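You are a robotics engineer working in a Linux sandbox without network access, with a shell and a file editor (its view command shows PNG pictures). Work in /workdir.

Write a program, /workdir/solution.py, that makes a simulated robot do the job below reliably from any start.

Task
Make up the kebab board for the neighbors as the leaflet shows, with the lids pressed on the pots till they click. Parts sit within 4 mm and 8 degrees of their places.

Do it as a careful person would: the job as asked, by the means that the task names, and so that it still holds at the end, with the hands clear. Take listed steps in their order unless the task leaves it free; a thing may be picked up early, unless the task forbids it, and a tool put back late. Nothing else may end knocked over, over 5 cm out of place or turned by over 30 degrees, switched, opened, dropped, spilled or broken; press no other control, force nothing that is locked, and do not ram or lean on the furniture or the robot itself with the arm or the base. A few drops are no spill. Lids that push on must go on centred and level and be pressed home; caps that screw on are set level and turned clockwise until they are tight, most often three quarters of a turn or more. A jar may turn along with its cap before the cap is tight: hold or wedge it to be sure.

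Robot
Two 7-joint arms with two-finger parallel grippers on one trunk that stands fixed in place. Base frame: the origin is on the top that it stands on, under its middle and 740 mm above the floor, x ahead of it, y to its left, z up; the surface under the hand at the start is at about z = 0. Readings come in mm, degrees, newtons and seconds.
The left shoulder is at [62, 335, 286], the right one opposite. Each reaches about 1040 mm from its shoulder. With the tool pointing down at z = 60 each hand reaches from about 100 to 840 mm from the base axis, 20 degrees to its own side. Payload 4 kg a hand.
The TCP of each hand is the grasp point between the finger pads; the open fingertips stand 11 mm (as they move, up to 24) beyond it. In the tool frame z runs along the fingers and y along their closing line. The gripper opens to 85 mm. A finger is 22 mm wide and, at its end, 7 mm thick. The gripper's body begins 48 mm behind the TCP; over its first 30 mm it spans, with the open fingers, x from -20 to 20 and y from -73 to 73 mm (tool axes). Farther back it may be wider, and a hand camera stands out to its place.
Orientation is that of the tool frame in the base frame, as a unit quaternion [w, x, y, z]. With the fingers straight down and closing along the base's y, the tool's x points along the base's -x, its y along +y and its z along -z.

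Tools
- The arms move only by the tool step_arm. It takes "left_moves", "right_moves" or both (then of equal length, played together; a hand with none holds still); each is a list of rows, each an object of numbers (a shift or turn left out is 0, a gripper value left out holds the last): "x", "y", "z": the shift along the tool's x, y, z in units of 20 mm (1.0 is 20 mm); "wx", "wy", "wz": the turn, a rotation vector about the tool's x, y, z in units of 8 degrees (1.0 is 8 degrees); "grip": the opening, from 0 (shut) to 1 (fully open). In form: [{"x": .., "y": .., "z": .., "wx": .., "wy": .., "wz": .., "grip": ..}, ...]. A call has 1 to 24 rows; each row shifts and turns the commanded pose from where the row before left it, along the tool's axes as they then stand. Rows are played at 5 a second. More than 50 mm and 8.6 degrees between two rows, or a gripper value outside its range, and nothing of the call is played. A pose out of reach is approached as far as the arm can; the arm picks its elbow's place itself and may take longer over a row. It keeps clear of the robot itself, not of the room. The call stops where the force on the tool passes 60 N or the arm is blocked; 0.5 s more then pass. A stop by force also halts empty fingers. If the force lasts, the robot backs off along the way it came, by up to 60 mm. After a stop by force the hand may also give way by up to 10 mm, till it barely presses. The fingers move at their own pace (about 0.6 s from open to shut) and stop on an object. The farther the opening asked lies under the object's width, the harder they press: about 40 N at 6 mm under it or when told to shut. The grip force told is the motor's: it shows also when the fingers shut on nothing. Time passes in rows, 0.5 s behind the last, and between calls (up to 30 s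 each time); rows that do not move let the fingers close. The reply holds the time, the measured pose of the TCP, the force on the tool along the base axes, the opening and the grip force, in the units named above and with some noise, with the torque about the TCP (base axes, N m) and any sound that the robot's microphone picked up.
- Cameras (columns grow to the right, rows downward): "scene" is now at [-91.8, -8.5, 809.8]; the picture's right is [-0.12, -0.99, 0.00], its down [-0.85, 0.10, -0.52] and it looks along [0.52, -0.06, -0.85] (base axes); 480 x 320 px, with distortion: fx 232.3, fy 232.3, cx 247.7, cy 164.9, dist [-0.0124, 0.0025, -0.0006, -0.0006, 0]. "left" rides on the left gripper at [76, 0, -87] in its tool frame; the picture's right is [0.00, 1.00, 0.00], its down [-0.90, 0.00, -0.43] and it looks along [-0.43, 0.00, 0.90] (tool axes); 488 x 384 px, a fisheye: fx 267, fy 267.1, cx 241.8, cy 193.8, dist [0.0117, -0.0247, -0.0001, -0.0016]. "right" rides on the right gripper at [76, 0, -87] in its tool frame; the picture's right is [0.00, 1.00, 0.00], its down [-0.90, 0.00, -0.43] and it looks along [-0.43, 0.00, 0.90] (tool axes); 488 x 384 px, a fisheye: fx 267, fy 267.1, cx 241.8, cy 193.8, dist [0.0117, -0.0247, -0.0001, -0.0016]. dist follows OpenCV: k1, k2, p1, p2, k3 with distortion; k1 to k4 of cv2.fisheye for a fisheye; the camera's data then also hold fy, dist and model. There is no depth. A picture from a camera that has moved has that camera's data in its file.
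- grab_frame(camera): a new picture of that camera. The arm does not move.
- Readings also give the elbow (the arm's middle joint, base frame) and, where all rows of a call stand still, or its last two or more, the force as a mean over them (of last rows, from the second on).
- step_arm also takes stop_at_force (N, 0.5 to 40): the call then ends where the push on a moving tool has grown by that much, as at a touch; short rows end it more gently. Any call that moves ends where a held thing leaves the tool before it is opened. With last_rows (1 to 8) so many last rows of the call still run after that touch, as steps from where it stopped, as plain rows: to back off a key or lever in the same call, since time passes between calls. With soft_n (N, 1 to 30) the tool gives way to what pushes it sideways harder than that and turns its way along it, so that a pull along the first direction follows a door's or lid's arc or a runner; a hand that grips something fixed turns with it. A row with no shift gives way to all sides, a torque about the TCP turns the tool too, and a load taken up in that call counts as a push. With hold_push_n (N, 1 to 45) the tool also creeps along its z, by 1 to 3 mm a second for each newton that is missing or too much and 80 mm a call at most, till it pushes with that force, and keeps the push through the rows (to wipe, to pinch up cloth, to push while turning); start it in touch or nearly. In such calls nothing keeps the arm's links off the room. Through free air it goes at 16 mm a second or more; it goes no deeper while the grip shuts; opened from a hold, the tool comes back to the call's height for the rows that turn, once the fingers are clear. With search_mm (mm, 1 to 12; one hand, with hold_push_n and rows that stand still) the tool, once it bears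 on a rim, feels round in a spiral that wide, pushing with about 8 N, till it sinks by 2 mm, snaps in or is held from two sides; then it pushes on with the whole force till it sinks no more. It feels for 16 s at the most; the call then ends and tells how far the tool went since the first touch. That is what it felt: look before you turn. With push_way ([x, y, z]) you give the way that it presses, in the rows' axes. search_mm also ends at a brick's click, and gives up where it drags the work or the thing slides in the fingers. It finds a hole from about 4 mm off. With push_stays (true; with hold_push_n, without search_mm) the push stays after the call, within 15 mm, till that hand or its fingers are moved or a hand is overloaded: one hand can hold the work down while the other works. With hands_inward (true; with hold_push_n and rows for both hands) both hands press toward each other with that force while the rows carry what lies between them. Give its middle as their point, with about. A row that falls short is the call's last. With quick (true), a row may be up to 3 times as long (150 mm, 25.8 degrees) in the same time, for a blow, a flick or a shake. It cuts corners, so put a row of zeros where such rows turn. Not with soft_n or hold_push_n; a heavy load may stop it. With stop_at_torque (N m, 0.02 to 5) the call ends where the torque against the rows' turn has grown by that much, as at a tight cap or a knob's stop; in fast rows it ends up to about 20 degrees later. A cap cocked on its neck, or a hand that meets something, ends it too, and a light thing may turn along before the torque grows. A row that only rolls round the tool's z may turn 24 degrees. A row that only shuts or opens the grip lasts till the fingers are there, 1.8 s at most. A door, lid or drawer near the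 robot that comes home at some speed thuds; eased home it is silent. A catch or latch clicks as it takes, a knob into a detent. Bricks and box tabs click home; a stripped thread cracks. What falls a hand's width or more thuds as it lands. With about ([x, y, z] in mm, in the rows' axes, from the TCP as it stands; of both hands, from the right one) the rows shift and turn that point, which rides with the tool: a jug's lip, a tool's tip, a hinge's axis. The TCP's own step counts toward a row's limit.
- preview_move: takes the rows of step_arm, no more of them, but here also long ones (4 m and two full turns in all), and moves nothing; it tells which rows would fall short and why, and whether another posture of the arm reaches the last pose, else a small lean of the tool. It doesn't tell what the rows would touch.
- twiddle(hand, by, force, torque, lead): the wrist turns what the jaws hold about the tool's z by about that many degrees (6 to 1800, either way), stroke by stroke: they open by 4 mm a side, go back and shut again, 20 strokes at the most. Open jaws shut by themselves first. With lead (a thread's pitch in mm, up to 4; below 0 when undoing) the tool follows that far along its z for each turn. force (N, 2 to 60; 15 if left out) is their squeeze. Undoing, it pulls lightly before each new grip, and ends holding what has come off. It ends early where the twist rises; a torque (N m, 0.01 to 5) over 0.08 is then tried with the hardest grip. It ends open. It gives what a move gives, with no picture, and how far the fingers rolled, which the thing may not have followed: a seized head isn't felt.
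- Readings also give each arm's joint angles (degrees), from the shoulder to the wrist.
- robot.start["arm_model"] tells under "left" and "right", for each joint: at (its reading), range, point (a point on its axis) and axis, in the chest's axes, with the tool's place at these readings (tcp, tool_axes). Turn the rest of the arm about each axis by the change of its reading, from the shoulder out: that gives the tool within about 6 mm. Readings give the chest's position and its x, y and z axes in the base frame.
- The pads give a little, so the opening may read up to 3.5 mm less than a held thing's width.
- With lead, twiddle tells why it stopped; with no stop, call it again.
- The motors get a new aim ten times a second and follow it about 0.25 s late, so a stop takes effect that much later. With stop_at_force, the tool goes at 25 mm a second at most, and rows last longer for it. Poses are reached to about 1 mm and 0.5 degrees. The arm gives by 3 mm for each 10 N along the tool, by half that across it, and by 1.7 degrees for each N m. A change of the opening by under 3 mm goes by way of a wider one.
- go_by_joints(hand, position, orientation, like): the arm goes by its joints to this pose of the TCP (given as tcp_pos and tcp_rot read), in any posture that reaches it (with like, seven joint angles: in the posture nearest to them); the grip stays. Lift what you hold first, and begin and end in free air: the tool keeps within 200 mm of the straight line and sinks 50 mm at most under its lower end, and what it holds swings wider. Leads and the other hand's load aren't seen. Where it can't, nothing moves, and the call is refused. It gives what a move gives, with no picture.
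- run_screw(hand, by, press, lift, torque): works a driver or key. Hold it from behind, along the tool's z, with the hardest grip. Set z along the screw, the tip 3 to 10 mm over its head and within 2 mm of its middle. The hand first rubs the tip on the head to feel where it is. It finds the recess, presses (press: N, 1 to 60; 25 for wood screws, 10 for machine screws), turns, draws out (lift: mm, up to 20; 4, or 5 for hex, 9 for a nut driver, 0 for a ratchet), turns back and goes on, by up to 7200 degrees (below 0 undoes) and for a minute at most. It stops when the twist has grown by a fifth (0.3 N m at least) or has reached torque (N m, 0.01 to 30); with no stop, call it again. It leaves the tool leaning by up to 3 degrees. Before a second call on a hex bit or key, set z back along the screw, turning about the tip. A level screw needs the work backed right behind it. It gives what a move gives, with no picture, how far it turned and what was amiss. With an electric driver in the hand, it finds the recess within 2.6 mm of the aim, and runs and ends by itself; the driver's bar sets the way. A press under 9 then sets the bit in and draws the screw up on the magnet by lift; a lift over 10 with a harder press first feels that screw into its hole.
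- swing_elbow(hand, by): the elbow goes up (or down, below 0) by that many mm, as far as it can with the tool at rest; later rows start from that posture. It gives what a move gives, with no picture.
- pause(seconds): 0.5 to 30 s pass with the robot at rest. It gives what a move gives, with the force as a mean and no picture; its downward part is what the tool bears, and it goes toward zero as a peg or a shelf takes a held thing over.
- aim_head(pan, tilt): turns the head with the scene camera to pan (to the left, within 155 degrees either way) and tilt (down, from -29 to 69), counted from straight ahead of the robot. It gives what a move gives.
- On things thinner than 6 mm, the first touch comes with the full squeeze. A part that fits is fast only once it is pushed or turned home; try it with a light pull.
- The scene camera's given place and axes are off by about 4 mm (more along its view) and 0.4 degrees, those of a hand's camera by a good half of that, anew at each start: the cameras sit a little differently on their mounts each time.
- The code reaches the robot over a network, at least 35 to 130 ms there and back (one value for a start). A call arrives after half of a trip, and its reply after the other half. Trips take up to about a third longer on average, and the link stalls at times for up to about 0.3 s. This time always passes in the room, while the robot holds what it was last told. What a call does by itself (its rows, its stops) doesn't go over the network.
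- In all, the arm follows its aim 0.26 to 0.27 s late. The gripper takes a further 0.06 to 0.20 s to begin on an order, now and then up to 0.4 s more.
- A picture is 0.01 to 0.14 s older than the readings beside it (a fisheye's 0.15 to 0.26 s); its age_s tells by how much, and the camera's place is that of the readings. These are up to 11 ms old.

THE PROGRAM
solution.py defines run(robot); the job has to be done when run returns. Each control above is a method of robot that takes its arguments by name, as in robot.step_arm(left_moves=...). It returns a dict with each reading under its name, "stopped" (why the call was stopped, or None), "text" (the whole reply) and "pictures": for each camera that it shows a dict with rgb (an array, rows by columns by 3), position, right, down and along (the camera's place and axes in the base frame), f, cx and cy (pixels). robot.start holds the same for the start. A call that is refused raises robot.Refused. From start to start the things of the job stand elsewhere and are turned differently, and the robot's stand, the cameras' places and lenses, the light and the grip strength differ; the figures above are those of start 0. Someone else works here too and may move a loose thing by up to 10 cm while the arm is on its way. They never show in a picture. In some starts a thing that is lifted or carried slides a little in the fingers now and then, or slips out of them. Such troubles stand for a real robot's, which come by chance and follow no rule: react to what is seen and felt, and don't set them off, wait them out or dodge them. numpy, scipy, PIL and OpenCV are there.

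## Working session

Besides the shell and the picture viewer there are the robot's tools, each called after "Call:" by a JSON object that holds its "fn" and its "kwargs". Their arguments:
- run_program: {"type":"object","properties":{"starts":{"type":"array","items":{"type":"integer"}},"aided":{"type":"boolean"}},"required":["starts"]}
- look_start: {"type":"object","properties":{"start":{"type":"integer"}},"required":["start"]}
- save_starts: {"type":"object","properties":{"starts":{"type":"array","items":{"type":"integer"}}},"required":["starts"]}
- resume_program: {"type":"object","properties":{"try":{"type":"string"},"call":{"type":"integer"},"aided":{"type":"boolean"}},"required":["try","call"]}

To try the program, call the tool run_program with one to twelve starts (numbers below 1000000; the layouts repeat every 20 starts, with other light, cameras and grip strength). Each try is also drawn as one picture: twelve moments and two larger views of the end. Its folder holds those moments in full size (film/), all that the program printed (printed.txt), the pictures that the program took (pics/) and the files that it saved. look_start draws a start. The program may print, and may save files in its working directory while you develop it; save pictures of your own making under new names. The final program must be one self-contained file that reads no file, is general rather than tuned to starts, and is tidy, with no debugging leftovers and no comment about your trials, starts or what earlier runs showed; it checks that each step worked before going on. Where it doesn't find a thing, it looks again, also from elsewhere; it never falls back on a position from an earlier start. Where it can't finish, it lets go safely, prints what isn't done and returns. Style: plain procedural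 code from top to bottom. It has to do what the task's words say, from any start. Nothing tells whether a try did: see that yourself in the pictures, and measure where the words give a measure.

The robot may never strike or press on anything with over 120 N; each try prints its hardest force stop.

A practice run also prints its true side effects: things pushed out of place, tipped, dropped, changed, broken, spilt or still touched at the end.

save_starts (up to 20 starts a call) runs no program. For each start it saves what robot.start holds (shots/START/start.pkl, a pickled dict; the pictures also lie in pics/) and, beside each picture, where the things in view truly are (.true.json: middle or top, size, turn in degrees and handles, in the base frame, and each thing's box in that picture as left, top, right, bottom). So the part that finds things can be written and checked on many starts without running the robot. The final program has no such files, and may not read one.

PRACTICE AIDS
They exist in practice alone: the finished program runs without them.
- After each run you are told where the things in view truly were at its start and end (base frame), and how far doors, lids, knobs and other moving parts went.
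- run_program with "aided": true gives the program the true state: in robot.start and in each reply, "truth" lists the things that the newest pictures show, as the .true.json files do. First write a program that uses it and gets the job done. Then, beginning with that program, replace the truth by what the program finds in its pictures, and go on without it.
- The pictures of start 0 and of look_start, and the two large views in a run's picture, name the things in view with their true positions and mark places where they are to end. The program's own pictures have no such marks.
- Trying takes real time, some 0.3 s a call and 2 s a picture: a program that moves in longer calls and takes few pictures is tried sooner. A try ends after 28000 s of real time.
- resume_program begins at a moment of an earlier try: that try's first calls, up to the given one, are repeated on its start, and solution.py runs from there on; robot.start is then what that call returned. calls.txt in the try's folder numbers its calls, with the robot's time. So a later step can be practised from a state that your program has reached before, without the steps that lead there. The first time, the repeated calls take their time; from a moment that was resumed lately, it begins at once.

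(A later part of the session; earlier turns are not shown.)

```bash
cd /workdir && cat src/b_fit.py src/c_find.py
```

```text
# ---------------------------------------------------------------- measuring in pictures

def project(pic, points):
    """Pixels of points given in the camera's frame."""
    x, y, z = np.moveaxis(points, -1, 0)
    k = pic['dist']
    if pic['model'] == 'fisheye':
        radius = np.hypot(x, y) + 1e-9
        off = np.minimum(np.arctan2(radius, z), 1.5)
        scale = off * np.polyval([*k[3::-1], 1], off ** 2) / radius
        u, v = x * scale, y * scale
    else:
        x, y = x / np.maximum(z, 1), y / np.maximum(z, 1)
        r2 = np.minimum(x * x + y * y, 4)
        scale = np.polyval([k[4], k[1], k[0], 1], r2)
        u = x * scale + 2 * k[2] * x * y + k[3] * (r2 + 2 * x * x)
        v = y * scale + 2 * k[3] * x * y + k[2] * (r2 + 2 * y * y)
    return np.stack([pic['cx'] + pic['f'] * u, pic['cy'] + pic['fy'] * v], -1)


def in_frame(pic, pixels):
    height, width = pic['rgb'].shape[:2]
    inside = (np.abs(pixels - (width / 2, height / 2)) < (width / 2 - 4, height / 2 - 4)).all(-1)
    return inside & (norm(pixels - (pic['cx'], pic['cy']), axis=-1) < 272)


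def sample(image, pixels):
    return cv2.remap(image, pixels.astype(np.float32), None, cv2.INTER_LINEAR, borderMode=cv2.BORDER_REPLICATE)


def edge_strength(pic, pixels, normals, offsets):
    """How sharply the colour changes across each edge sample, at each offset in pixels."""
    line = pixels[:, None] + offsets[:, None] * normals[:, None]
    tangents = normals[:, None, ::-1] * (1, -1)
    colours = sum(sample(pic['smooth'], line + shift * tangents) for shift in (-1.5, 0, 1.5)) / 3
    slope = ndimage.gaussian_filter1d(colours, 0.6 / PIXEL_STEP, 1, order=1, mode='nearest') / PIXEL_STEP
    base = ndimage.gaussian_filter1d(colours, 6 / PIXEL_STEP, 1, mode='nearest') + 20
    change = slope / base
    light = change.mean(-1, keepdims=True)
    return np.sqrt(light[..., 0] ** 2 + 3 * ((change - light) ** 2).sum(-1))


def edge_samples(kind, place, pic, pivot, mount, floor, blockers):
    """The visible edge samples: pixels, normals, and how twists of the thing and the camera shift them."""
    eye = pic['eye'] @ mount
    edges = KINDS[kind]['edges']
    shown = ((((inv(place) @ eye)[:3, 3] - edges[:, :1]) * edges[:, 2:]).sum(-1) > 0).all(1)
    points, tangents = edges[shown & (put(place, edges[:, 0])[:, 2] > floor), :2].swapaxes(0, 1)
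    to_camera = inv(eye)
    pixels = project(pic, put(to_camera @ place, points))
    seen = in_frame(pic, pixels) & ~hidden(eye[:3, 3], put(place, points), pic['blockers'] + blockers)
    points, pixels = points[seen], pixels[seen]
    ahead = project(pic, put(to_camera @ place, points + 0.2 * tangents[seen])) - pixels
    normals = unit(ahead[:, ::-1] * (1, -1))
    moved = [to_camera @ pivot @ nudge @ inv(pivot) @ place for nudge in NUDGES]
    moved += [inv(nudge) @ to_camera @ place for nudge in NUDGES]
    shifts = project(pic, np.array([put(frame, points) for frame in moved])) - pixels
    return pixels, normals, (shifts * normals).sum(-1).T * 10, seen.sum() / max(len(seen), 1)


def best_twist(strength, offsets, shifts):
    """Searches, coarse to fine, for the twist (in standard deviations) that lays most samples on edges."""
    random = np.random.default_rng(0)
    count, size = shifts.shape
    twists = np.r_[np.zeros((1, size)), random.normal(size=(1500, size))]
    for blur in (4, 2.5, 1.5, 1, 0.5):
        soft = ndimage.gaussian_filter1d(strength / (strength + 2 * WEAK_EDGE), blur / PIXEL_STEP / 2, 1)
        columns = np.clip((twists @ shifts.T - offsets[0]) / PIXEL_STEP + 0.5, 0, len(offsets) - 1).astype(int)
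        score = soft[np.arange(count), columns].mean(1) - 0.004 * (twists ** 2).sum(1)
        best = twists[np.argsort(-score)[:20]]
        spread = np.linalg.cholesky(inv(3 * shifts.T @ shifts / count / blur ** 2 + 4 * np.eye(size)))
        twists = np.r_[best, np.repeat(best, 30, 0) + random.normal(size=(600, size)) @ spread.T]
    return best[0]


def fit(kind, place, pics, sigma, pivot=None, floor=-99, blockers=(), mount_sigma=(0,) * 6):
    """Lays a thing's edges on the pictures' edges.

    sigma tells how far the pose may be off, along and about the pivot's axes. Gives the pose, the
    share of visible edge samples that found an edge, the share that is visible, and the camera's correction.
    """
    pivot = place if pivot is None else pivot
    sigma = np.array([*sigma, *mount_sigma], float)
    free = sigma > 0
    twist = np.zeros(12)
    for reach in (None, 2.5, 2, 1.5, 0):
        found, mount = pivot @ pose(twist[:3], twist[3:6]) @ inv(pivot) @ place, pose(twist[6:9], twist[9:])
        views = [edge_samples(kind, found, pic, pivot, mount, floor, list(blockers)) for pic in pics]
        shifts = np.concatenate([view[2] for view in views])[:, free] * sigma[free]
        if len(shifts) < 12:
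            return place, 0, 0, mount
        span = np.ceil(min(2.5 * norm(shifts, axis=1).max(), 60)) + 3 if reach is None else 8
        offsets = np.arange(-span, span + 0.01, PIXEL_STEP)
        strength = np.concatenate([edge_strength(pic, *view[:2], offsets)
                                   for pic, view in zip(pics, views) if len(view[0])])
        if reach is None:
            twist[free] = best_twist(strength, offsets, shifts) * sigma[free]
            continue
        left, middle, right = strength[:, :-2], strength[:, 1:-1], strength[:, 2:]
        peaks = middle * ((middle > left) & (middle >= right))
        where = offsets[1:-1] + PIXEL_STEP / 2 * (left - right) / np.minimum(left - 2 * middle + right, -1e-6)
        worth = peaks / (peaks + WEAK_EDGE) * np.exp(-0.5 * (where / (reach or 1.2)) ** 2)
        if not reach:
            return found, worth.max(1).mean(), np.mean([view[3] for view in views]), mount
        miss = where[np.arange(len(where)), worth.argmax(1)]
        step = np.zeros(free.sum())
        for _ in range(5):
            weighted = shifts.T * worth.max(1) / (1 + ((miss - shifts @ step) / (0.4 * reach)) ** 2)
            step = np.linalg.solve(weighted @ shifts + np.eye(len(step)), weighted @ miss - twist[free] / sigma[free])
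        twist[free] += step * sigma[free]


PIXEL_STEP = 0.5
WEAK_EDGE = 0.03
NUDGES = [pose(twist[:3], twist[3:]) for twist in 0.1 * np.eye(6)]



# ---------------------------------------------------------------- finding things in pictures

BOARD_COLOUR = np.log([1.34, 1.03, 0.725])


def ramp(values, low, high):
    return np.clip((values - low) / (high - low), 0, 1)


def colour_maps(pic):
    """How much each pixel has of each colour, from 0 to 1."""
    logs = np.log(pic['smooth'] + 4) - np.float32(STATE['balance'].get(pic['camera'], 0))
    soft = cv2.GaussianBlur(logs, (0, 0), 0.6 if pic['camera'] == 'scene' else 1.3)
    red, yellow = soft[..., 0] - soft[..., 1], soft[..., 1] - soft[..., 2]
    warmth, rust = red + yellow, red - 0.45 * yellow
    light = cv2.GaussianBlur(logs.mean(2), (0, 0), 0.5)
    size = 15 if pic['camera'] == 'scene' else 61
    around = np.minimum(cv2.blur(cv2.morphologyEx(light, cv2.MORPH_OPEN, np.ones((size, size))), (size, size)), np.median(light))
    plain = ramp(np.abs(rust), 0.16, 0.1) * ramp(warmth, 0.42, 0.3)
    return dict(
        warm=ramp(warmth, 0.2, 0.4), table=ramp(warmth, -0.1, -0.22), paper=ramp(warmth, -0.16, -0.04) * ramp(warmth, 0.45, 0.3),
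        walnut=ramp(rust, 0.14, 0.21) * ramp(rust, 0.55, 0.45) * ramp(light - around, 0.9, 0.5),
        meat=ramp(rust, 0.1, 0.17) * ramp(rust, 0.45, 0.35),
        toast=ramp(rust, 0.08, 0.03) * ramp(yellow, 0.05, 0.22) * ramp(red, -0.04, 0.02),
        yellow=ramp(yellow, 0.45, 0.7) * ramp(rust, -0.02, -0.1), red=ramp(rust, 0.33, 0.48),
        green=ramp(yellow - red, 0.08, 0.22) * ramp(red, 0, -0.1), blue=ramp(warmth, -0.38, -0.52),
        pale=plain * ramp(warmth, -0.22, -0.1) * ramp(light - around, -0.5, -0.1),
        white=plain * ramp(warmth, -0.3, -0.2) * ramp(light - around, 0.2, 0.5))


def maps_of(pic):
    if 'maps' not in pic:
        pic['maps'] = colour_maps(pic)
    return pic['maps']


def lookup(pic, image, points):
    """The image's values at points given in the camera's frame, and which of them it shows."""
    pixels = project(pic, points)
    columns, rows = np.moveaxis((pixels + 0.5).astype(int), -1, 0)
    return image[rows.clip(0, image.shape[0] - 1), columns.clip(0, image.shape[1] - 1)], in_frame(pic, pixels)


def shadow(pic, things):
    """The part of the picture that these things cover."""
    mask = np.zeros(pic['rgb'].shape[:2], np.uint8)
    for thing in things:
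        spec = KINDS[thing['kind']]
        points = put(inv(pic['eye']) @ thing['pose'], np.r_[spec['skin'][:, 0], spec['hulls'][0]])
        if points[:, 2].min() > 5:
            cv2.fillConvexPoly(mask, cv2.convexHull(project(pic, points).round().astype(np.int32)), 1)
    return cv2.dilate(mask, np.ones((3, 3)))


def paint_of(pic, kind, known):
    """The picture as layers: the kind's side colour, its top colour, and where no known thing is."""
    colours, free = KINDS[kind]['colours'], 1 - shadow(pic, known)
    return np.dstack([maps_of(pic)[colours[0]], maps_of(pic)[colours[-1]], free])


def likeness(pic, paint, kind, places, floor=-99):
    """How well the colours inside and just outside its contour suit a thing at each pose, from 0 to 1."""
    spec, count = KINDS[kind], len(places)
    to_camera = (inv(pic['eye']) @ places).astype(np.float32)
    turns, shifts = to_camera[:, :3, :3], to_camera[:, :3, 3]
    eyes = -np.einsum('pji,pj->pi', turns, shifts)

    def facing(points, normals):
        above = places[:, 2, :3] @ points.T + places[:, 2, 3:] > floor
        return (eyes @ normals.T - (points * normals).sum(1)) * above

    def colours(pairs, points):
        values, shown = lookup(pic, paint, np.einsum('pij,pj->pi', turns[pairs], points.astype(np.float32)) + shifts[pairs])
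        return values[:, :2], values[:, 2] * shown

    points, normals = spec['skin'].swapaxes(0, 1)
    weights = facing(points, normals) / norm(eyes, axis=1, keepdims=True)
    pairs, rows = np.nonzero(weights > 0.05)
    values, free = colours(pairs, points[rows])
    share = np.where(normals[rows, 2] > 0.9, values[:, 1], values[:, 0])
    weights = weights[pairs, rows]
    inside = np.bincount(pairs, weights * share * free, count) / (np.bincount(pairs, weights * (0.4 + 0.6 * free), count) + 1e-6)

    points, _, first, second = spec['contour'][::max(1, len(spec['contour']) // 500)].swapaxes(0, 1)
    pairs, rows = np.nonzero((facing(points, first) > 0) & (facing(points, second) > 0))
    sight, outward = points[rows] - eyes[pairs], (first - second)[rows]
    reach = 2 + 1.5 * norm(sight, axis=1, keepdims=True) / pic['f']
    values, free = colours(pairs, points[rows] + reach * unit(np.cross(np.cross(sight, outward), sight)))
    return inside * (1 - 0.8 * np.bincount(pairs, values.max(1) * free, count) / (np.bincount(pairs, minlength=count) + 1e-6))


def poses(positions, turns):
    result = np.tile(np.eye(4), (len(positions), 1, 1))
    result[:, :3, :3], result[:, :3, 3] = turns.as_matrix(), positions
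    return result


def bottoms(kind, places):
    return (places[:, 2, :3] @ np.concatenate(KINDS[kind]['hulls']).T).min(1) + places[:, 2, 3]


def guesses(pic, paint, kind, fallen, centre, reach, random):
    """Random poses that put some point of the thing on its colour: as it waits, or in any attitude."""
    spec, eye, count = KINDS[kind], pic['eye'][:3, 3], 4000 if fallen else 1500
    spots = np.c_[centre[:2] + random.uniform(-reach, reach, (60000, 2)), np.full(60000, 20)]
    spots = spots[(spots[:, 0] > -80) & (spots[:, 0] < STATE['wall'] + 20)]
    values, shown = lookup(pic, paint, put(inv(pic['eye']), spots))
    weights = values[:, 1 - fallen:2].max(1) ** 2 * values[:, 2] * shown
    if weights.sum() < 1:
        return np.zeros((0, 4, 4))
    spots = random.choice(spots, count, p=weights / weights.sum(dtype=float))
    turns = Rotation.from_rotvec(random.uniform(0, 2 * np.pi, (count, 1)) * (0, 0, 1))
    if fallen:
        turns = turns * Rotation.from_euler('xy', random.uniform(-1, 1, (count, 2)) ** (1, 3) * (np.pi, 0.5))
    places = poses(np.zeros((count, 3)), turns)
    heights = random.choice((0, 0, 8, 28), count) - bottoms(kind, places) if fallen else spec['height']
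    anchors = turns.apply(random.choice(spec['skin'][:, 0], count))
    places[:, :3, 3] = eye + (spots - eye) * ((anchors[:, 2] + heights - eye[2]) / (20 - eye[2]))[:, None] - anchors
    return places


def candidates(pics, paints, kind, fallen, centre, reach, count):
    """The poses near the centre whose colours suit the pictures best, each with its likeness."""
    spec, random = KINDS[kind], np.random.default_rng(0)
    places = np.concatenate([guesses(pic, paint, kind, fallen, centre, reach, random) for pic, paint in zip(pics, paints)])
    size = norm(spec['hulls'][0], axis=1).max()
    floor = -99 if fallen else spec['stand'] - 1
    for spread, kept in ((8, 10), (6, 8), (5, 6), (4, 4), (3, 3), (2, 2), (1.5, 2), (0, 1)):
        scores = sum(likeness(pic, paint, kind, places, floor) for pic, paint in zip(pics, paints)) / len(pics)
        best = distinct(kind, places, scores, kept * count, 8 + spread)
        places, scores = places[best], scores[best]
        if not spread or not len(places):
            return list(zip(scores, places))
        places = np.repeat(places, 25, 0)
        nudges = random.normal(size=(len(places), 6)) * spread * (1, 1, fallen, fallen, fallen, 1) * (np.arange(len(places)) % 25 > 0)[:, None]
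        turns = Rotation.from_matrix(places[:, :3, :3]) * Rotation.from_rotvec(nudges[:, 3:] / (min(size, 25), size, size))
        places = poses(places[:, :3, 3] + nudges[:, :3], turns)
        if fallen:
            lows = bottoms(kind, places)
            places[:, 2, 3] += lows.clip(0, 60) - lows


def distinct(kind, places, scores, count, gap):
    """The indices of the best poses that differ from each other."""
    size = norm(KINDS[kind]['hulls'][0], axis=1).max()
    ends = places[:, :3, 0] * size / 2 * (len(KINDS[kind]['spins']) < 3)
    tops = places[:, :3, 2] * 15 * (kind != 'kebab')
    scores, found = scores.copy(), []
    while len(found) < count and len(scores) and scores.max() > 0.12:
        best = scores.argmax()
        found.append(best)
        turned = np.minimum(norm(ends - ends[best], axis=1), norm(ends + ends[best], axis=1)) + norm(tops - tops[best], axis=1)
        scores[norm(places[:, :3, 3] - places[best, :3, 3], axis=1) + turned < gap] = 0
    return np.array(found, int)


def look_alikes(kind, place, fallen):
    """The pose and those that a thing's colours can hardly tell from it."""
    turns = {'kebab': [(0, 0, 180)], 'board': [(0, 0, 180)]}.get(kind, [])
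    if fallen:
        turns += {'rest': [(180, 0, 0)], 'lid': [(180, 0, 0)], 'pita': [(0, 120, 0), (0, -120, 0)]}.get(kind, [])
    middle = pose((0, 0, 9 * (kind == 'pita')))
    return [place] + [place @ middle @ pose(turn=turn) @ inv(middle) for turn in turns]


def detect(pics, kind, known, centre, reach, count, fallen=False):
    """The things of a kind that the pictures show besides the known ones, the surest first."""
    spec, found = KINDS[kind], []
    paints = [paint_of(pic, kind, known) for pic in pics]
    swing = 230 / norm(spec['hulls'][0], axis=1).max()
    spin = swing * (len(spec['spins']) < 3)
    sigma = (3, 3, 3, 8, min(swing, 6), min(swing, 6)) if fallen else (3, 3, 1.5 * (kind == 'kebab'), 0, 0, spin)
    if pics[0]['camera'] == 'scene':
        sigma = 1.7 * np.array(sigma)
    floor = -99 if fallen else spec['stand'] - 1
    for colours, start in candidates(pics, paints, kind, fallen, centre, reach, count):
        if colours < 0.3:
            continue
        for start in look_alikes(kind, start, fallen):
            place, edges, seen, _ = fit(kind, start, pics, sigma, floor=floor)
            colours = np.mean([likeness(pic, paint, kind, place[None], floor)[0] for pic, paint in zip(pics, paints)])
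            found.append(dict(kind=kind, pose=place, step=None, fallen=fallen, edges=edges, colours=colours, seen=seen,
                              score=edges * (colours + 0.5) / 1.5 * min(1, 0.6 + 0.6 * seen)))
    return sorted(found, key=lambda thing: -thing['score'])
```

```bash
cd /workdir && cat src/d_motion.py src/e_job.py
```

```text
# ---------------------------------------------------------------- talking to the robot

STATE = {}     # the robot, its last reading, the board's pose and each camera's colour balance
ARMS = {}      # for each hand: its commanded pose, its camera's correction and whether it is parked
THINGS = []    # the parts in the room: kind, pose, and the step that put them on the board
ROOM = []      # solids that stay where they are
HOPELESS = 250


def call(control, **arguments):
    reply = getattr(STATE['robot'], control)(**arguments)
    STATE['reading'] = reply
    STATE['clicked'] |= 'snap' in reply['text']
    return reply


def tool_of(hand):
    w, x, y, z = STATE['reading'][hand + '_tcp_rot']
    return pose(STATE['reading'][hand + '_tcp_pos'], Rotation.from_quat([x, y, z, w]).as_rotvec(degrees=True))


def gap_of(hand):
    return STATE['reading'][hand + '_finger_gap']


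def look(camera):
    """Takes a picture and adds the camera's pose and what blocks its view."""
    call('pause', seconds=0.5)
    pic = dict(STATE['robot'].grab_frame(camera=camera)['pictures'][camera], camera=camera, blockers=[])
    pic['smooth'] = pic['rgb'].astype(np.float32)
    if camera in HANDS:
        pic['eye'] = tool_of(camera) @ CAMERA_MOUNT @ ARMS[camera]['mount']
        pic['blockers'] = gripper_solids(tool_of(camera), gap_of(camera))
    else:
        pic['eye'] = np.r_[np.array([pic[key] for key in ('right', 'down', 'along', 'position')]).T, [(0, 0, 0, 1)]]
    return pic


def set_gap(hand, gap):
    call('step_arm', **{hand + '_moves': [{'grip': gap / OPEN}]})


def play(hand, poses, gap=None, **options):
    """Leads the hand through the poses. Tells whether it got to the end without a stop."""
    arm = ARMS[hand]
    arm['parked'] = False
    for first in range(0, len(poses), 24):
        rows, chunk = [], poses[first:first + 24]
        for before, after in zip([arm['aim'], *chunk], chunk):
            step = inv(before) @ after
            rows.append(dict(zip(('x', 'y', 'z', 'wx', 'wy', 'wz'), np.r_[step[:3, 3] / 20, turn_of(step) / 8].tolist())))
        if gap is not None:
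            rows[0]['grip'] = gap / OPEN
        stopped = call('step_arm', **{hand + '_moves': rows}, **options)['stopped']
        if stopped and "row's line" in stopped:
            way = unit(chunk[-1][:3, 3] - arm['aim'][:3, 3])
            arm['aim'] = pose(way * (way @ (tool_of(hand) - arm['aim'])[:3, 3])) @ arm['aim']
        else:
            arm['aim'] = tool_of(hand) if stopped else chunk[-1]
        if stopped:
            return False
    return True


def blend(a, b, share):
    result = a @ pose(turn=share * turn_of(inv(a) @ b))
    result[:3, 3] = a[:3, 3] + share * (b[:3, 3] - a[:3, 3])
    return result


def move(hand, goal, step=30, **options):
    """Moves in a straight line; step is the length of a row."""
    start = ARMS[hand]['aim']
    count = int(max(apart(start, goal) / step, norm(turn_of(inv(start) @ goal)) / 6)) + 1
    return play(hand, [blend(start, goal, (i + 1) / count) for i in range(count)], **options)


def shift(hand, way, step=30, **options):
    return move(hand, pose(way) @ ARMS[hand]['aim'], step, **options)


def feel(hand, way, force, step=5):
    """Shifts the hand slowly and stops at a touch. Tells whether the way was free."""
    return shift(hand, way, step, stop_at_force=force)


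def steer(hand, goal, share=1, **options):
    """Moves to a nearby goal and makes up for a share of what the hand is now off its commanded pose."""
    off = inv(tool_of(hand)) @ ARMS[hand]['aim']
    return move(hand, goal @ blend(np.eye(4), off, share), 12, **options)


# ---------------------------------------------------------------- planning motions

def obstacles(but=None):
    solids = ROOM + (solids_of('board', STATE['board']) if 'board' in STATE else [])
    for thing in THINGS:
        if thing is not but:
            solids = solids + solids_of(thing['kind'], thing['pose']) + stand_of(thing)
    return solids


def stand_of(thing):
    """The piece of the holder or rack that a waiting rest or pita stands in."""
    size = {'rest': (212, 30, 20), 'pita': (100, 50, 28)}.get(thing['kind'])
    if not size or thing['step'] is not None or thing['pose'][2, 2] < 0.9:
        return []
    return [planes_of(put(raised(thing['pose'], -thing['pose'][2, 3]), prism(rectangle(*size[:2]), 0, size[2])))]


def clearances(tools, balls, solids):
    """For each tool pose, the balls' least distance from each solid."""
    planes = np.concatenate(solids).astype(np.float32)
    centres = (balls[:, :3] @ tools[..., :3, :3].swapaxes(-1, -2) + tools[..., None, :3, 3]).astype(np.float32)
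    firsts = np.cumsum([0] + [len(solid) for solid in solids[:-1]])
    return (np.maximum.reduceat(centres @ planes[:, :3].T + planes[:, 3], firsts, -1) - balls[:, 3:]).min(-2)


def strain(joints):
    """How near the joints are to their limits: 0 at ease, 100 at a limit."""
    low, easy_low, easy_high, high = JOINT_RANGES.T
    excess = np.maximum((easy_low - joints) / (easy_low - low), (joints - easy_high) / (high - easy_high))
    return 100 * (np.maximum(excess, 0) ** 3).sum(-1)


def posture(hand):
    return np.array(STATE['reading'][hand + '_joint angles'])


def trouble(hand, tools, gap, solids, backs=(0,)):
    """For each tool pose, the cost of working there and along the fingers from there, and the best swivel."""
    tools, balls = np.array(tools)[:, None] @ [pose((0, 0, -back)) for back in backs], hand_balls(gap)
    fingers, body = (clearances(tools, balls[chosen], solids) for chosen in (balls[:, 3] < 10, balls[:, 3] > 10))
    crowding = (np.maximum(4 - fingers, 0) ** 2 / 4 + np.maximum(15 - body, 0) ** 2 / 3
                + 30 * np.maximum(-np.minimum(fingers + 1, body), 0)).sum(-1)
    joints = joints_of(hand, tools[:, :, None], SWIVELS)
    cost = strain(joints).max(1) + (SWIVELS - 25) ** 2 / 400 + np.abs(joints[:, 0] - posture(hand)).max(-1) / 20
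    return crowding.max(1) + cost.min(1), SWIVELS[cost.argmin(1)]


def legs_trouble(hand, postures, balls, solids):
    """What going by the joints through these postures costs in nearness, tilt and strain; and the least room."""
    joints = np.linspace(postures[:-1], postures[1:], 14, axis=1)
    tools = tools_of(hand, joints)
    room = clearances(tools, balls, solids).min(-1)
    tilt = np.degrees(np.arccos(np.minimum(-tools[..., 2, 2], 1)))
    spots = tools[..., :3, 3]
    bulge = norm(spots - np.linspace(spots[:, 0], spots[:, -1], 14, axis=1), axis=-1)
    sag = spots[:, [0, -1], 2].min(1)[:, None] - spots[..., 2]
    excess = np.array([min(35, room[0, 0] - 4, room[-1, -1] - 4) - room, tilt - max(tilt[0, 0], tilt[-1, -1]) - 10,
                       bulge - 140, sag - 30, (strain(joints) - strain(joints[[0, -1], [0, -1]]).max() - 60) / 10])
    return (np.maximum(excess, 0) ** 2).sum(), room.min() - min(0, room[0, 0], room[-1, -1])


def route(hand, goal, swivel, balls, seed):
    """The stops on a clear way to the goal, each as tool pose and joint angles."""
    start, end, solids = posture(hand), joints_of(hand, goal, swivel), obstacles()
    random, options = np.random.default_rng(seed), []
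    for count in range(min(seed, 2), 4):
        shares = np.linspace(0, 1, count + 2)[1:-1, None]
        middles = tools_of(hand, start + shares * (end - start))
        for middle, along in zip(middles, unit((1 - shares) * tool_of(hand)[:3, 2] + shares * goal[:3, 2])):
            middle[:3, :3] = Rotation.align_vectors([along], [middle[:3, 2]])[0].as_matrix() @ middle[:3, :3]
        best, least = np.zeros((count, 4)), np.inf
        for attempt in range(1 + 70 * count):
            offsets = best + (attempt > 0) * random.normal(size=4) * (50, 50, 40, 12) * random.random((count, 1)) ** 2
            tools = middles.copy()
            tools[:, :3, 3] += offsets[:, :3]
            postures = np.array([start, *joints_of(hand, tools, swivel + offsets[:, 3]), end])
            cost, room = legs_trouble(hand, postures, balls, solids)
            if cost < least:
                best, least = offsets, cost
                options.append((cost + 20 * count, room, list(zip([*tools, goal], postures[1:]))))
            if cost < 15:
                return options[-1][2]
    _, room, stops = min(options, key=lambda option: option[0])
    return stops if room > -2 else []


def fly(hand, goal, load=np.zeros((0, 4)), ahead=0):
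    """Goes through free air, in a posture that also suits the next stretch ahead. Gives up where a load is lost."""
    for seed in range(4):
        gap = gap_of(hand)
        swivel = trouble(hand, [goal], gap, ROOM[:1], (0, -ahead))[1][0]
        for tool, joints in route(hand, goal, swivel, np.r_[hand_balls(gap), load], seed):
            x, y, z, w = Rotation.from_matrix(tool[:3, :3]).as_quat().tolist()
            try:
                stopped = call('go_by_joints', hand=hand, position=tool[:3, 3].tolist(), orientation=[w, x, y, z],
                               like=joints.tolist())['stopped']
            except STATE['robot'].Refused:
                break
            ARMS[hand].update(aim=tool_of(hand) if stopped else tool, parked=False)
            if len(load) and gap_of(hand) < gap - 4 or tool is goal and not stopped:
                return
            if stopped:
                break
    raise RuntimeError('the %s hand found no clear way' % hand)


def travel(hand, goal, **options):
    """Flies to the goal with the other hand out of the way."""
    for other in HANDS:
        if other != hand:
            park(other)
    fly(hand, goal, **options)


def easiest(hands, tools):
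    """The hand and the pose, among the given ones, that are easiest to get to."""
    options = []
    for hand in hands:
        cost = trouble(hand, tools, OPEN, obstacles())[0] + 40 * (1 - np.array(tools)[:, 2, 2] ** 2)
        options.append((cost.min() + 10 * ARMS[hand]['parked'], hand, tools[cost.argmin()]))
    cost, hand, tool = min(options, key=lambda option: option[0])
    if cost > HOPELESS:
        raise RuntimeError('no hand can get there')
    return hand, tool


def park(hand):
    if not ARMS[hand]['parked']:
        fly(*easiest([hand], [tool_pose(SHOULDER[hand] * (1, 2, 1) + (220, 0, 50), yaw) for yaw in range(0, 360, 30)]))
        ARMS[hand]['parked'] = True


def view(target, height, hands=HANDS, yaws=range(0, 360, 30), leans=(-15, 0, 15, 30)):
    """Brings a hand camera over the target and takes a picture."""
    hand, tool = easiest(hands, [tool_pose(target, yaw, lean) @ pose((-30, 0, -height)) for yaw in yaws for lean in leans])
    travel(hand, tool)
    return look(hand)


def begin(robot):
    STATE.clear()
    STATE.update(robot=robot, reading=robot.start, clicked=False, balance={}, wall=800)
    ARMS.update({hand: dict(aim=tool_of(hand), mount=np.eye(4), parked=False) for hand in HANDS})
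    THINGS.clear()
    ROOM[:] = [np.array([(0, 0, 1.0, 0)]), planes_of(prism(circle(50, count=12), 0, 60)),
               planes_of(prism(rectangle(146, 52), 58, 118)), planes_of(prism(circle(30, count=8), 0, 900))]
    for x, y, _ in SHOULDER.values():
        ROOM.append(planes_of(prism(circle(52, x, y, 12), 0, 230)))
        ROOM.append(planes_of(prism(circle(85, x, y, 12), 225, 350)))



# ---------------------------------------------------------------- keeping track of the room

HOVER = 110


def waiting(kind):
    return [thing for thing in THINGS if thing['kind'] == kind and thing['step'] is None]


def placed(step):
    return next((thing for thing in THINGS if thing['step'] == step), None)


def forget(thing):
    THINGS[:] = [other for other in THINGS if other is not thing]


def covers(but=None):
    """What can hide a thing from a camera."""
    return [solid for thing in THINGS if thing is not but for solid in solids_of(thing['kind'], thing['pose'])]


def in_view(pic, thing):
    corners = put(thing['pose'], KINDS[thing['kind']]['hulls'][0])
    eye = pic['eye'][:3, 3]
    return (in_frame(pic, project(pic, put(inv(pic['eye']), corners))).all()
            and norm(thing['pose'][:2, 3] - eye[:2]) < 0.8 * eye[2]
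            and hidden(eye, corners, pic['blockers'] + covers(thing)).mean() < 0.3)


def scan(pic):
    """Brings the list of waiting things up to date with a picture."""
    kinds = {kind for step, (kind, _) in enumerate(STEPS) if not placed(step)}
    found = recognise(pic, kinds)
    for thing in list(THINGS):
        again = any(distance(other['pose'][:3, 3], solids_of(thing['kind'], thing['pose'])[0]) < 12 for other in found)
        if thing['step'] is None and (again or pic['camera'] in HANDS and in_view(pic, thing)):
            forget(thing)
    THINGS.extend(found)


def set_board(place):
    for thing in THINGS:
        if thing['step'] is not None:
            thing['pose'] = place @ inv(STATE['board']) @ thing['pose']
    STATE['board'] = place


def overview():
    """Takes a picture of the whole table, corrected by the board in it."""
    for hand in HANDS:
        park(hand)
    pic = look('scene')
    pic['eye'] = pic['eye'] @ STATE['scene_mount']
    pic['blockers'] = STATE['leaflets']
    return pic


def survey():
    """Finds the board, the wall and the leaflets, and calibrates the cameras on the board."""
    for hand in HANDS:
        park(hand)
    for tilt in (60, 66, 52):
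        call('aim_head', pan=0, tilt=tilt)
        pic = look('scene')
        board, edges = find_board(pic)
        if edges > 0.6:
            break
    else:
        raise RuntimeError('the board was not found')
    STATE['board'] = board
    balance_colours(pic)
    leaflets = [solid for place in find_leaflets(pic) for solid in solids_of('leaflet', place)]
    ROOM.extend(leaflets)
    for hand in HANDS:
        calibrate(hand)
    STATE['scene_mount'] = fit('board', STATE['board'], [pic], (0,) * 6, mount_sigma=(4, 4, 6, 0.5, 0.5, 0.4))[3]
    del ROOM[len(ROOM) - len(leaflets):]
    pic['eye'] = pic['eye'] @ STATE['scene_mount']
    STATE['leaflets'] = [solid for place in find_leaflets(pic) for solid in solids_of('leaflet', place)]
    wall = STATE['wall'] = find_wall(pic)
    ROOM.extend([*STATE['leaflets'], np.array([(-1.0, 0, 0, wall)]),
                 planes_of(prism(rectangle(110, 3000, wall), 200, 240))])
    scan(overview())


def calibrate(hand):
    """Looks at the board from four sides to find its pose and how the camera sits on its mount."""
    middle, pics = put(STATE['board'], (0, 0, 28)), []
    x, y, _ = middle - SHOULDER[hand]
    for turn, height in ((60, 200), (150, 150), (215, 190), (300, 130))[::1 if hand == 'left' else -1]:
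        pics.append(view(middle, height, [hand], [np.degrees(np.arctan2(y, x)) + turn], [0]))
    board = fit('board', STATE['board'], pics[:1], (8, 8, 0, 0, 0, 2))[0]
    board, edges, _, mount = fit('board', board, pics, (3, 3, 0, 0, 0, 1), mount_sigma=(2, 2, 2, 0.4, 0.4, 0.4))
    if edges < 0.6:
        raise RuntimeError('the board does not look as expected')
    STATE['board'], ARMS[hand]['mount'] = board, mount
    balance_colours(pics[1])


def search(kind, near):
    """Looks for a thing: where it was last, then over the whole table."""
    spots = [] if near is None else [near]
    sides = (1, -1) if kind in ('rest', 'kebab') else (-1, 1)
    spots += [None] + [np.array([x, side * y + STATE['board'][1, 3], 0]) for side in sides for x, y in SURVEY]
    for spot in spots:
        if waiting(kind):
            return
        scan(overview() if spot is None else view(spot * (1, 1, 0) + (0, 0, 20), 220))
    if not waiting(kind):
        raise RuntimeError('no %s was found' % kind)


SURVEY = ((300, 400), (180, 480), (150, 250), (520, 400), (330, 580), (540, 600), (150, 50))


# ---------------------------------------------------------------- picking up

def grips_of(kind):
    """The tool poses, in a thing's frame, that can hold it, each with what its slant costs."""
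    spec = KINDS[kind]
    slants = [(lean, 0) for lean in (0, 10, -10, 20, -20, 30, -30, 40, -40)]
    slants += [(0, roll) for roll in (8, -8, 16, -16) if kind == 'kebab']
    for lean, roll in slants:
        slope, rise = np.sin(np.radians(lean)), 27 * abs(np.sin(np.radians(roll)))
        grip = pose(turn=(roll, 0, 0)) @ tool_pose((16 * slope, 0, spec['tip'] + 11 * abs(slope) + rise), 0, lean)
        yield grip @ pose((0, 0, -fingertip(spec['width']))), (lean ** 2 + 8 * roll ** 2) / 12


def seat_of(step):
    kind, place = STEPS[step]
    if kind == 'lid':
        return raised(placed(step - 3)['pose'], 19)
    return STATE['board'] @ place


def plan(thing, step):
    """The cheapest way to hold a thing both where it is and at its seat: cost, hand and grip."""
    kind, options = thing['kind'], []
    spec, solids = KINDS[kind], obstacles(thing)
    spins = np.array([level((0, 0, 0), spin) for spin in sorted({0, 180, *spec['spins']})])
    for hand in HANDS:
        for grip, slant in grips_of(kind):
            if options and slant >= min(option[0] for option in options):
                continue
            there = trouble(hand, thing['pose'] @ spins @ grip, spec['opening'], solids, (0, 40, HOVER))[0]
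            seated = trouble(hand, seat_of(step) @ spins @ grip, spec['opening'], solids, (0, 40, HOVER))[0]
            cost = there + (seated if kind == 'kebab' else seated.min()) + slant + 25 * ARMS[hand]['parked']
            options.append((cost.min(), hand, spins[cost.argmin()] @ grip))
    return min(options, key=lambda option: option[0])


def holds(hand, kind):
    return -5 < gap_of(hand) - KINDS[kind]['width'] < 3


def withdraw(hand, by=HOVER):
    move(hand, ARMS[hand]['aim'] @ pose((0, 0, -by)))


def pick(step):
    """Tries to pick up a thing for this step. Gives the hand and the thing, or None."""
    kind = STEPS[step][0]
    spec = KINDS[kind]
    search(kind, STATE.get('last_seen'))
    _, hand, grip, thing = min(((*plan(thing, step), thing) for thing in waiting(kind)),
                               key=lambda option: option[0] - 50 * option[3]['score'])
    expected = thing['pose']
    STATE['last_seen'] = expected[:3, 3]
    travel(hand, expected @ grip @ pose((0, 0, -HOVER)), ahead=HOVER)
    forget(thing)
    scan(look(hand))
    thing = min(waiting(kind), key=lambda other: apart(other['pose'], expected), default=None)
    if not thing or apart(thing['pose'], expected) > 25:
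        return None
    thing['pose'] = nearest_spin(kind, thing['pose'], expected)
    if norm(turn_of(inv(expected) @ thing['pose'])) > 12:
        return None

    move(hand, thing['pose'] @ grip @ pose((0, 0, -40)), gap=spec['opening'])
    place, edges, _, _ = fit(kind, thing['pose'], [look(hand)], (3 if kind != 'pita' else 0.3, 3, 0.7, 0, 0, 2), seated=True)
    if edges < 0.45 or apart(place, thing['pose']) > 8:
        withdraw(hand, HOVER - 40)
        set_gap(hand, OPEN)
        return None
    thing['pose'] = nearest_spin(kind, place, thing['pose'])
    goal = thing['pose'] @ grip
    steer(hand, goal @ pose((0, 0, -36)))
    feel(hand, goal[:3, 3] - tool_of(hand)[:3, 3], 6)
    if apart(goal, tool_of(hand)) < 4:
        set_gap(hand, 0)
    if not holds(hand, kind):
        set_gap(hand, spec['opening'])
        withdraw(hand)
        set_gap(hand, OPEN)
        return None

    ROOM.extend(stand_of(thing))
    forget(thing)
    thing['in_hand'] = inv(tool_of(hand)) @ thing['pose']
    thing['in_hand'][1, 3] = 0
    shift(hand, (0, 0, 30), 8)
    withdraw(hand, 70)
    return hand, thing


def nearest_spin(kind, place, like):
    """Of the poses in which a thing looks the same, the one that is turned most like another."""
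    spins = KINDS[kind]['spins']
    if len(spins) > 2:
        across = inv(place)[:3, :3] @ like[:3, 0]
        spins = [np.degrees(np.arctan2(across[1], across[0]))]
    return max((place @ level((0, 0, 0), spin) for spin in spins), key=lambda option: option[:3, 0] @ like[:3, 0])


# ---------------------------------------------------------------- setting down

def load_of(thing):
    """A held thing as balls in the tool frame."""
    corners = np.concatenate(KINDS[thing['kind']]['hulls'])
    low, high = corners.min(0), corners.max(0)
    points = grid(np.linspace(low[0], high[0], 7), (low[1], high[1]), (low[2], high[2]))
    return np.c_[put(thing['in_hand'], points), np.full(len(points), 5)]


def measure(hand, thing, step):
    """Looks at how the thing sits in the fingers and where its seat is. Tells whether both were seen."""
    kind, tool, pic = thing['kind'], tool_of(hand), look(hand)
    tool = tool_of(hand)
    place, edges, _, _ = fit(kind, tool @ thing['in_hand'], [pic], (4, 0.3, 4, 0.5, 6, 0.5) if kind == "rest" else (0.3, 0.3, 1, 0.3, 0.3, 0.3), pivot=tool)
    thing['in_hand'] = inv(tool) @ place
    held = solids_of(kind, place)
    board, board_edges, _, _ = fit('board', STATE['board'], [pic], (2, 2, 0, 0, 0, 0.5), blockers=covers() + held)
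    if board_edges > 0.5:
        set_board(board)
    if kind == 'lid':
        pot = placed(step - 3)
        place, pot_edges, _, _ = fit(pot['kind'], pot['pose'], [pic], (1, 1, 0, 0, 0, 0), blockers=held)
        if pot_edges > 0.45:
            pot['pose'] = place
    return edges > 0.4 and board_edges > 0.5


def deliver(hand, thing, step):
    """Tries to set a held thing into its seat. Tells whether it went in; if not, it may still be held."""
    kind = thing['kind']
    spec = KINDS[kind]
    seats = np.array([seat_of(step) @ level((0, 0, 0), spin) for spin in spec['spins']])
    seat = seats[trouble(hand, seats @ inv(thing['in_hand']), spec['opening'], obstacles(), (0, 40, HOVER))[0].argmin()]
    travel(hand, raised(seat @ inv(thing['in_hand']), 80), load=load_of(thing), ahead=80)
    low = spec['depth'] + 9
    for height in (low, low - 3):
        if not holds(hand, kind) or not measure(hand, thing, step):
            return False
        seat = nearest_spin(kind, seat_of(step), seat)
        goal = seat @ inv(thing['in_hand'])
        steer(hand, raised(goal, height))
    for height in (low - 5, low - 7):
        steer(hand, raised(goal, height), 0.7, stop_at_force=4)
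    if not holds(hand, kind):
        return False
    feel(hand, (0, 0, goal[2, 3] - tool_of(hand)[2, 3] - 5), 4, 3)
    if not holds(hand, kind):
        return False
    if kind == 'lid':
        STATE['clicked'] or press(hand, 18)
    if tool_of(hand)[2, 3] - goal[2, 3] > 3:
        shift(hand, (0, 0, 30))
        return False
    set_gap(hand, spec['opening'])
    withdraw(hand)
    THINGS.append(dict(thing, pose=seat, step=step))
    return True


def press(hand, force):
    call('step_arm', **{hand + '_moves': [{}] * 8}, hold_push_n=force)
    ARMS[hand]['aim'] = tool_of(hand)


def verify(hand, step):
    """Checks that the thing just set down sits in its place; if not, it counts as waiting again."""
    thing = placed(step)
    set_gap(hand, OPEN)
    place, edges, _, _ = fit(thing['kind'], thing['pose'], [look(hand)], (2, 2, 1, 2, 2, 2), seated=True, blockers=covers(thing))
    thing['pose'] = level(place[:3, 3] * (1, 1, 0) + (0, 0, thing['pose'][2, 3]), turn_of(place)[2])
    return True


def do_step(step):
    STATE['last_seen'] = None
    for _ in range(10):
        picked = pick(step)
        if not picked:
            continue
        hand, thing = picked
        STATE['clicked'] = False
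        for _ in range(4):
            if not holds(hand, thing['kind']):
                STATE['last_seen'] = tool_of(hand)[:3, 3]
                set_gap(hand, OPEN)
                break
            if deliver(hand, thing, step):
                if verify(hand, step):
                    return
                break
        else:
            raise RuntimeError('the %s would not go in' % thing['kind'])
    raise RuntimeError('the %s could not be set in its place' % STEPS[step][0])


def job(robot):
    begin(robot)
    survey()
    for step in range(len(STEPS)):
        do_step(step)
    overview()
```

```bash
cd /workdir && cat /tmp/src_v1/c_find.py; cp -r /tmp/src_v1 /workdir/dev/src_v1 2>/dev/null; ls dev
```

```text
# ---------------------------------------------------------------- finding things in pictures

def grid(xs, ys, zs):
    return np.array([(x, y, z) for x in xs for y in ys for z in zs], float)


def ring(radius, z, count=16):
    return prism(circle(radius, count=count), z, z)[:count]


BOARD_COLOUR = np.log([1.34, 1.03, 0.725])
POT_TOP = np.r_[ring(7, 19, 4), ring(17, 19, 10)]
REST_RUN = (-90, -58, -42, -8, 8, 42, 58, 90)

# What each kind looks like: groups of points in its frame, each with the colour that is there (1) or not (0).
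LOOKS = {
    'board': [('warm', 1, grid(range(-185, 186, 74), (-98, -40, 40, 98), [28])),
              ('warm', 0, np.r_[grid(range(-180, 181, 60), (-135, 135), [14]), grid((-225, 225), (-80, 0, 80), [14])])],
    'leaflet': [('paper', 1, put(LEAFLET_SLOPE, np.r_[grid([9], range(-200, 201, 50), [0]), grid((30, 60, 90), (-200, 200), [0])])),
                ('paper', 0, np.r_[grid([-10], range(-200, 201, 50), [0]), put(LEAFLET_SLOPE, grid((10, 25), (-224, 224), [0]))])],
    'rest': [('walnut', 1, grid(REST_RUN, [0], (20, -3))),
             ('walnut', 0, np.r_[grid(REST_RUN, (-12, 12), [23]), grid((-110, -103, 103, 110), [0], (12, 20))])],
    'kebab': [('meat', 1, grid(range(-48, 49, 16), (-7, 7), [3])),
              ('meat', 0, grid(range(-45, 46, 18), (-24, 24), [0])),
              ('meat', 0, grid((-84, -72, 72, 84), (-9, 9), [0]))],
    'rice': [('yellow', 1, POT_TOP), ('yellow', 0, ring(29, 21)), ('white', 0, ring(45, 0))],
    'harissa': [('red', 1, POT_TOP), ('red', 0, ring(29, 21)), ('white', 0, ring(45, 0))],
    'tzatziki': [('white', 1, POT_TOP), ('green', 1, ring(26, 20)), ('white', 0, ring(36, 15))],
    'lid': [('white', 1, ring(26.7, 4)), ('white', 0, np.r_[ring(37, 3), ring(17, 5, 8)]), ('green', 0, ring(29, 3))],
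    'pita': [('toast', 1, np.r_[grid((-28, -14, 0, 14, 28), [0], [27]), grid((-12, 0, 12), [0], [10]), [(0, 0, -8)]]),
             ('toast', 0, np.r_[grid((-24, -8, 8, 24), (-12, 12), [36]), grid((-46, 46), [0], (15, 27, 36))])],
}


def ramp(values, low, high):
    return np.clip((values - low) / (high - low), 0, 1)


def colour_maps(pic):
    """How much each pixel has of each colour, from 0 to 1."""
    balance = STATE['balance'].get(pic['camera'], 0)
    sharp = np.log(pic['smooth'] + 4) - np.float32(balance)
    soft = cv2.GaussianBlur(sharp, (0, 0), 0.7 if pic['camera'] == 'scene' else 1.3)
    red, yellow = soft[..., 0] - soft[..., 1], soft[..., 1] - soft[..., 2]
    light = cv2.GaussianBlur(sharp.mean(2), (0, 0), 0.5)
    size = 15 if pic['camera'] == 'scene' else 61
    around = cv2.morphologyEx(light, cv2.MORPH_OPEN, np.ones((size, size), np.uint8))
    around = np.minimum(cv2.blur(around, (size, size)), np.median(light))
    brown = ramp(red, 0.08, 0.18) * ramp(red, 0.7, 0.55)
    pale = ramp(red, 0.25, 0.15) * ramp(yellow, 0.3, 0.18)
    return dict(
        warm=ramp(red + yellow, 0.2, 0.4), blue=ramp(red + yellow, -0.1, -0.22),
        paper=ramp(red + yellow, -0.16, -0.04) * ramp(red + yellow, 0.45, 0.3),
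        walnut=brown * ramp(red - yellow, 0.04, 0.12), meat=brown * ramp(red - yellow, -0.08, 0.02),
        yellow=ramp(yellow, 0.5, 0.8), red=ramp(red, 0.45, 0.65), green=ramp(yellow - red, 0.04, 0.14) * ramp(red, 0.02, -0.04),
        toast=ramp(yellow - red, 0.1, 0.2) * ramp(red, 0, 0.06),
        white=pale * ramp(light - around, 0.2, 0.5) * ramp(red + yellow, -0.3, -0.2))


def colour_at(pic, colour, pixels):
    if 'maps' not in pic:
        pic['maps'] = colour_maps(pic)
    rows = [sample(pic['maps'][colour], pixels[first:first + 30000]) for first in range(0, len(pixels), 30000)]
    return np.concatenate(rows) * in_frame(pic, pixels)


def likeness(pic, kind, places, exact=False):
    """How well the picture's colours suit a thing at each pose, from 0 to 1."""
    score, to_camera = 1, (inv(pic['eye']) @ places).astype(np.float32)
    for colour, there, points in LOOKS[kind]:
        if exact:
            eye, spots = pic['eye'][:3, 3], put(places[0], points)
            covers = pic['blockers'] + ([] if there else solids_of(kind, places[0]))
            free = ~hidden(eye, eye + (spots - eye) * (1 if there else 1.5), covers, 2)
            points = points[free] if free.sum() > 2 else points
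        pixels = project(pic, points.astype(np.float32) @ to_camera[:, :3, :3].transpose(0, 2, 1) + to_camera[:, None, :3, 3])
        share = colour_at(pic, colour, pixels).mean(1)
        score = score * (share if there else 1 - share)
    return score


def candidates(pic, kind, attitude, yaws, pitch, count):
    """The poses of a thing in this attitude whose colours suit the picture best."""
    reach = 1000 if pic['camera'] == 'scene' else 1.2 * pic['eye'][2, 3]
    spots = np.mgrid[-reach:reach:pitch, -reach:reach:pitch, 0:1].reshape(3, -1).T
    spots = spots[norm(spots, axis=1) < reach] + pic['eye'][:3, 3] * (1, 1, 0)
    spots = spots[(spots[:, 0] > -60) & (spots[:, 0] < STATE['wall'])]
    colour, _, points = LOOKS[kind][0]
    height = put(attitude, points)[:, 2].mean()
    probes = put(attitude, points[::4]) if len(yaws) == 1 else ring(12 if pitch > 8 else 2, height, 3)
    pixels = project(pic, put(inv(pic['eye']), spots[:, None] + probes))
    spots = spots[colour_at(pic, colour, pixels).mean(1) > 0.3]
    if not len(spots):
        return []
    scores = []
    for yaw in yaws:
        places = np.repeat([level((0, 0, 0), yaw) @ attitude], len(spots), 0)
        places[:, :3, 3] += spots
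        scores.append(likeness(pic, kind, places))
    best, turns, found = np.max(scores, 0), np.argmax(scores, 0), []
    while len(found) < count and best.max() > 0.15:
        index = best.argmax()
        found.append(level(spots[index], yaws[turns[index]]) @ attitude)
        best[distance(spots + attitude[:3, 3], solids_of(kind, found[-1])[0]) < 3 * pitch] = 0
    return found


def best_fit(pic, kind, places, sigma, **options):
    return max((fit(kind, place, [pic], sigma, **options) for place in places), key=lambda result: result[1])


def find_board(pic):
    places = candidates(pic, 'board', np.eye(4), np.arange(0, 180, 5), 15, 1)
    places = [place @ level((0, 0, 0), yaw) for place in places for yaw in (0, 180)]
    return best_fit(pic, 'board', places, (7, 7, 0, 0, 0, 2))[:2] if places else (None, 0)


def find_leaflets(pic):
    places = candidates(pic, 'leaflet', np.eye(4), np.arange(-20, 21, 4), 12, 3)
    fits = [fit('leaflet', place, [pic], (10, 10, 0, 0, 0, 3)) for place in places]
    fits = [result for result in fits if likeness(pic, 'leaflet', result[0][None])[0] > 0.4]
    least = min(0.66, max((result[1] for result in fits), default=0))
    return [place for place, edges, _, _ in fits if edges >= least]


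def find_wall(pic):
    """How far ahead the table's top ends."""
    xs = np.arange(500, 1000, 4)
    points = grid(xs, range(-900, 901, 10), [0]).reshape(len(xs), -1, 3)
    blue = colour_at(pic, 'blue', project(pic, put(inv(pic['eye']), points))).mean(1)
    return xs[np.argmax(np.maximum(blue[:-4] - 3 * blue[4:], 0) * (xs[:-4] > 560)) + 2]


def balance_colours(pic):
    """Sets the camera's colour balance by the board's wood."""
    points = put(STATE['board'], grid(range(-180, 20, 10), range(-60, 61, 10), [28]))
    pixels = project(pic, put(inv(pic['eye']), points))
    pixels = pixels[in_frame(pic, pixels) & ~hidden(pic['eye'][:3, 3], points, pic['blockers'])]
    STATE['balance'][pic['camera']] = np.log(np.median(sample(pic['smooth'], pixels[None])[0], 0) + 4) - BOARD_COLOUR
    pic.pop('maps', None)


def detect(pic, kind, count):
    """The things of a kind that the picture shows, each as score and pose."""
    spec, found = KINDS[kind], []
    yaws = [0] if len(spec['spins']) > 2 else np.arange(0, 180, 6)
    for place in candidates(pic, kind, pose((0, 0, spec['height'])), yaws, 4, count + 3):
        places = [place, place @ level((0, 0, 0), 180)] if kind == 'kebab' else [place]
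        place, edges, seen, _ = best_fit(pic, kind, places, (4, 4, 1.5 * (kind == 'kebab'), 0, 0, 3 * (len(yaws) > 1)), seated=True)
        found.append((likeness(pic, kind, place[None], True)[0], edges, seen, place))
    return found

aided.py
base.py
build.sh
c1.py
c2.py
calib0.py
cam.py
col.py
collect.py
e1.py
e2.py
e3.py
f1.py
f2.py
g1.py
h1.py
h2.py
ik.py
j.py
k1.py
k2.py
lib.py
log.py
p1.py
rec.py
s1.py
s2.py
s3.py
sheet.py
show.py
src_v1
stat.py
t1.py
t2.py
t3.py
t4.py
t5.py
t6.py
t7.py
v1.py
v2.py
v3.py
x1.py
x2.py
```

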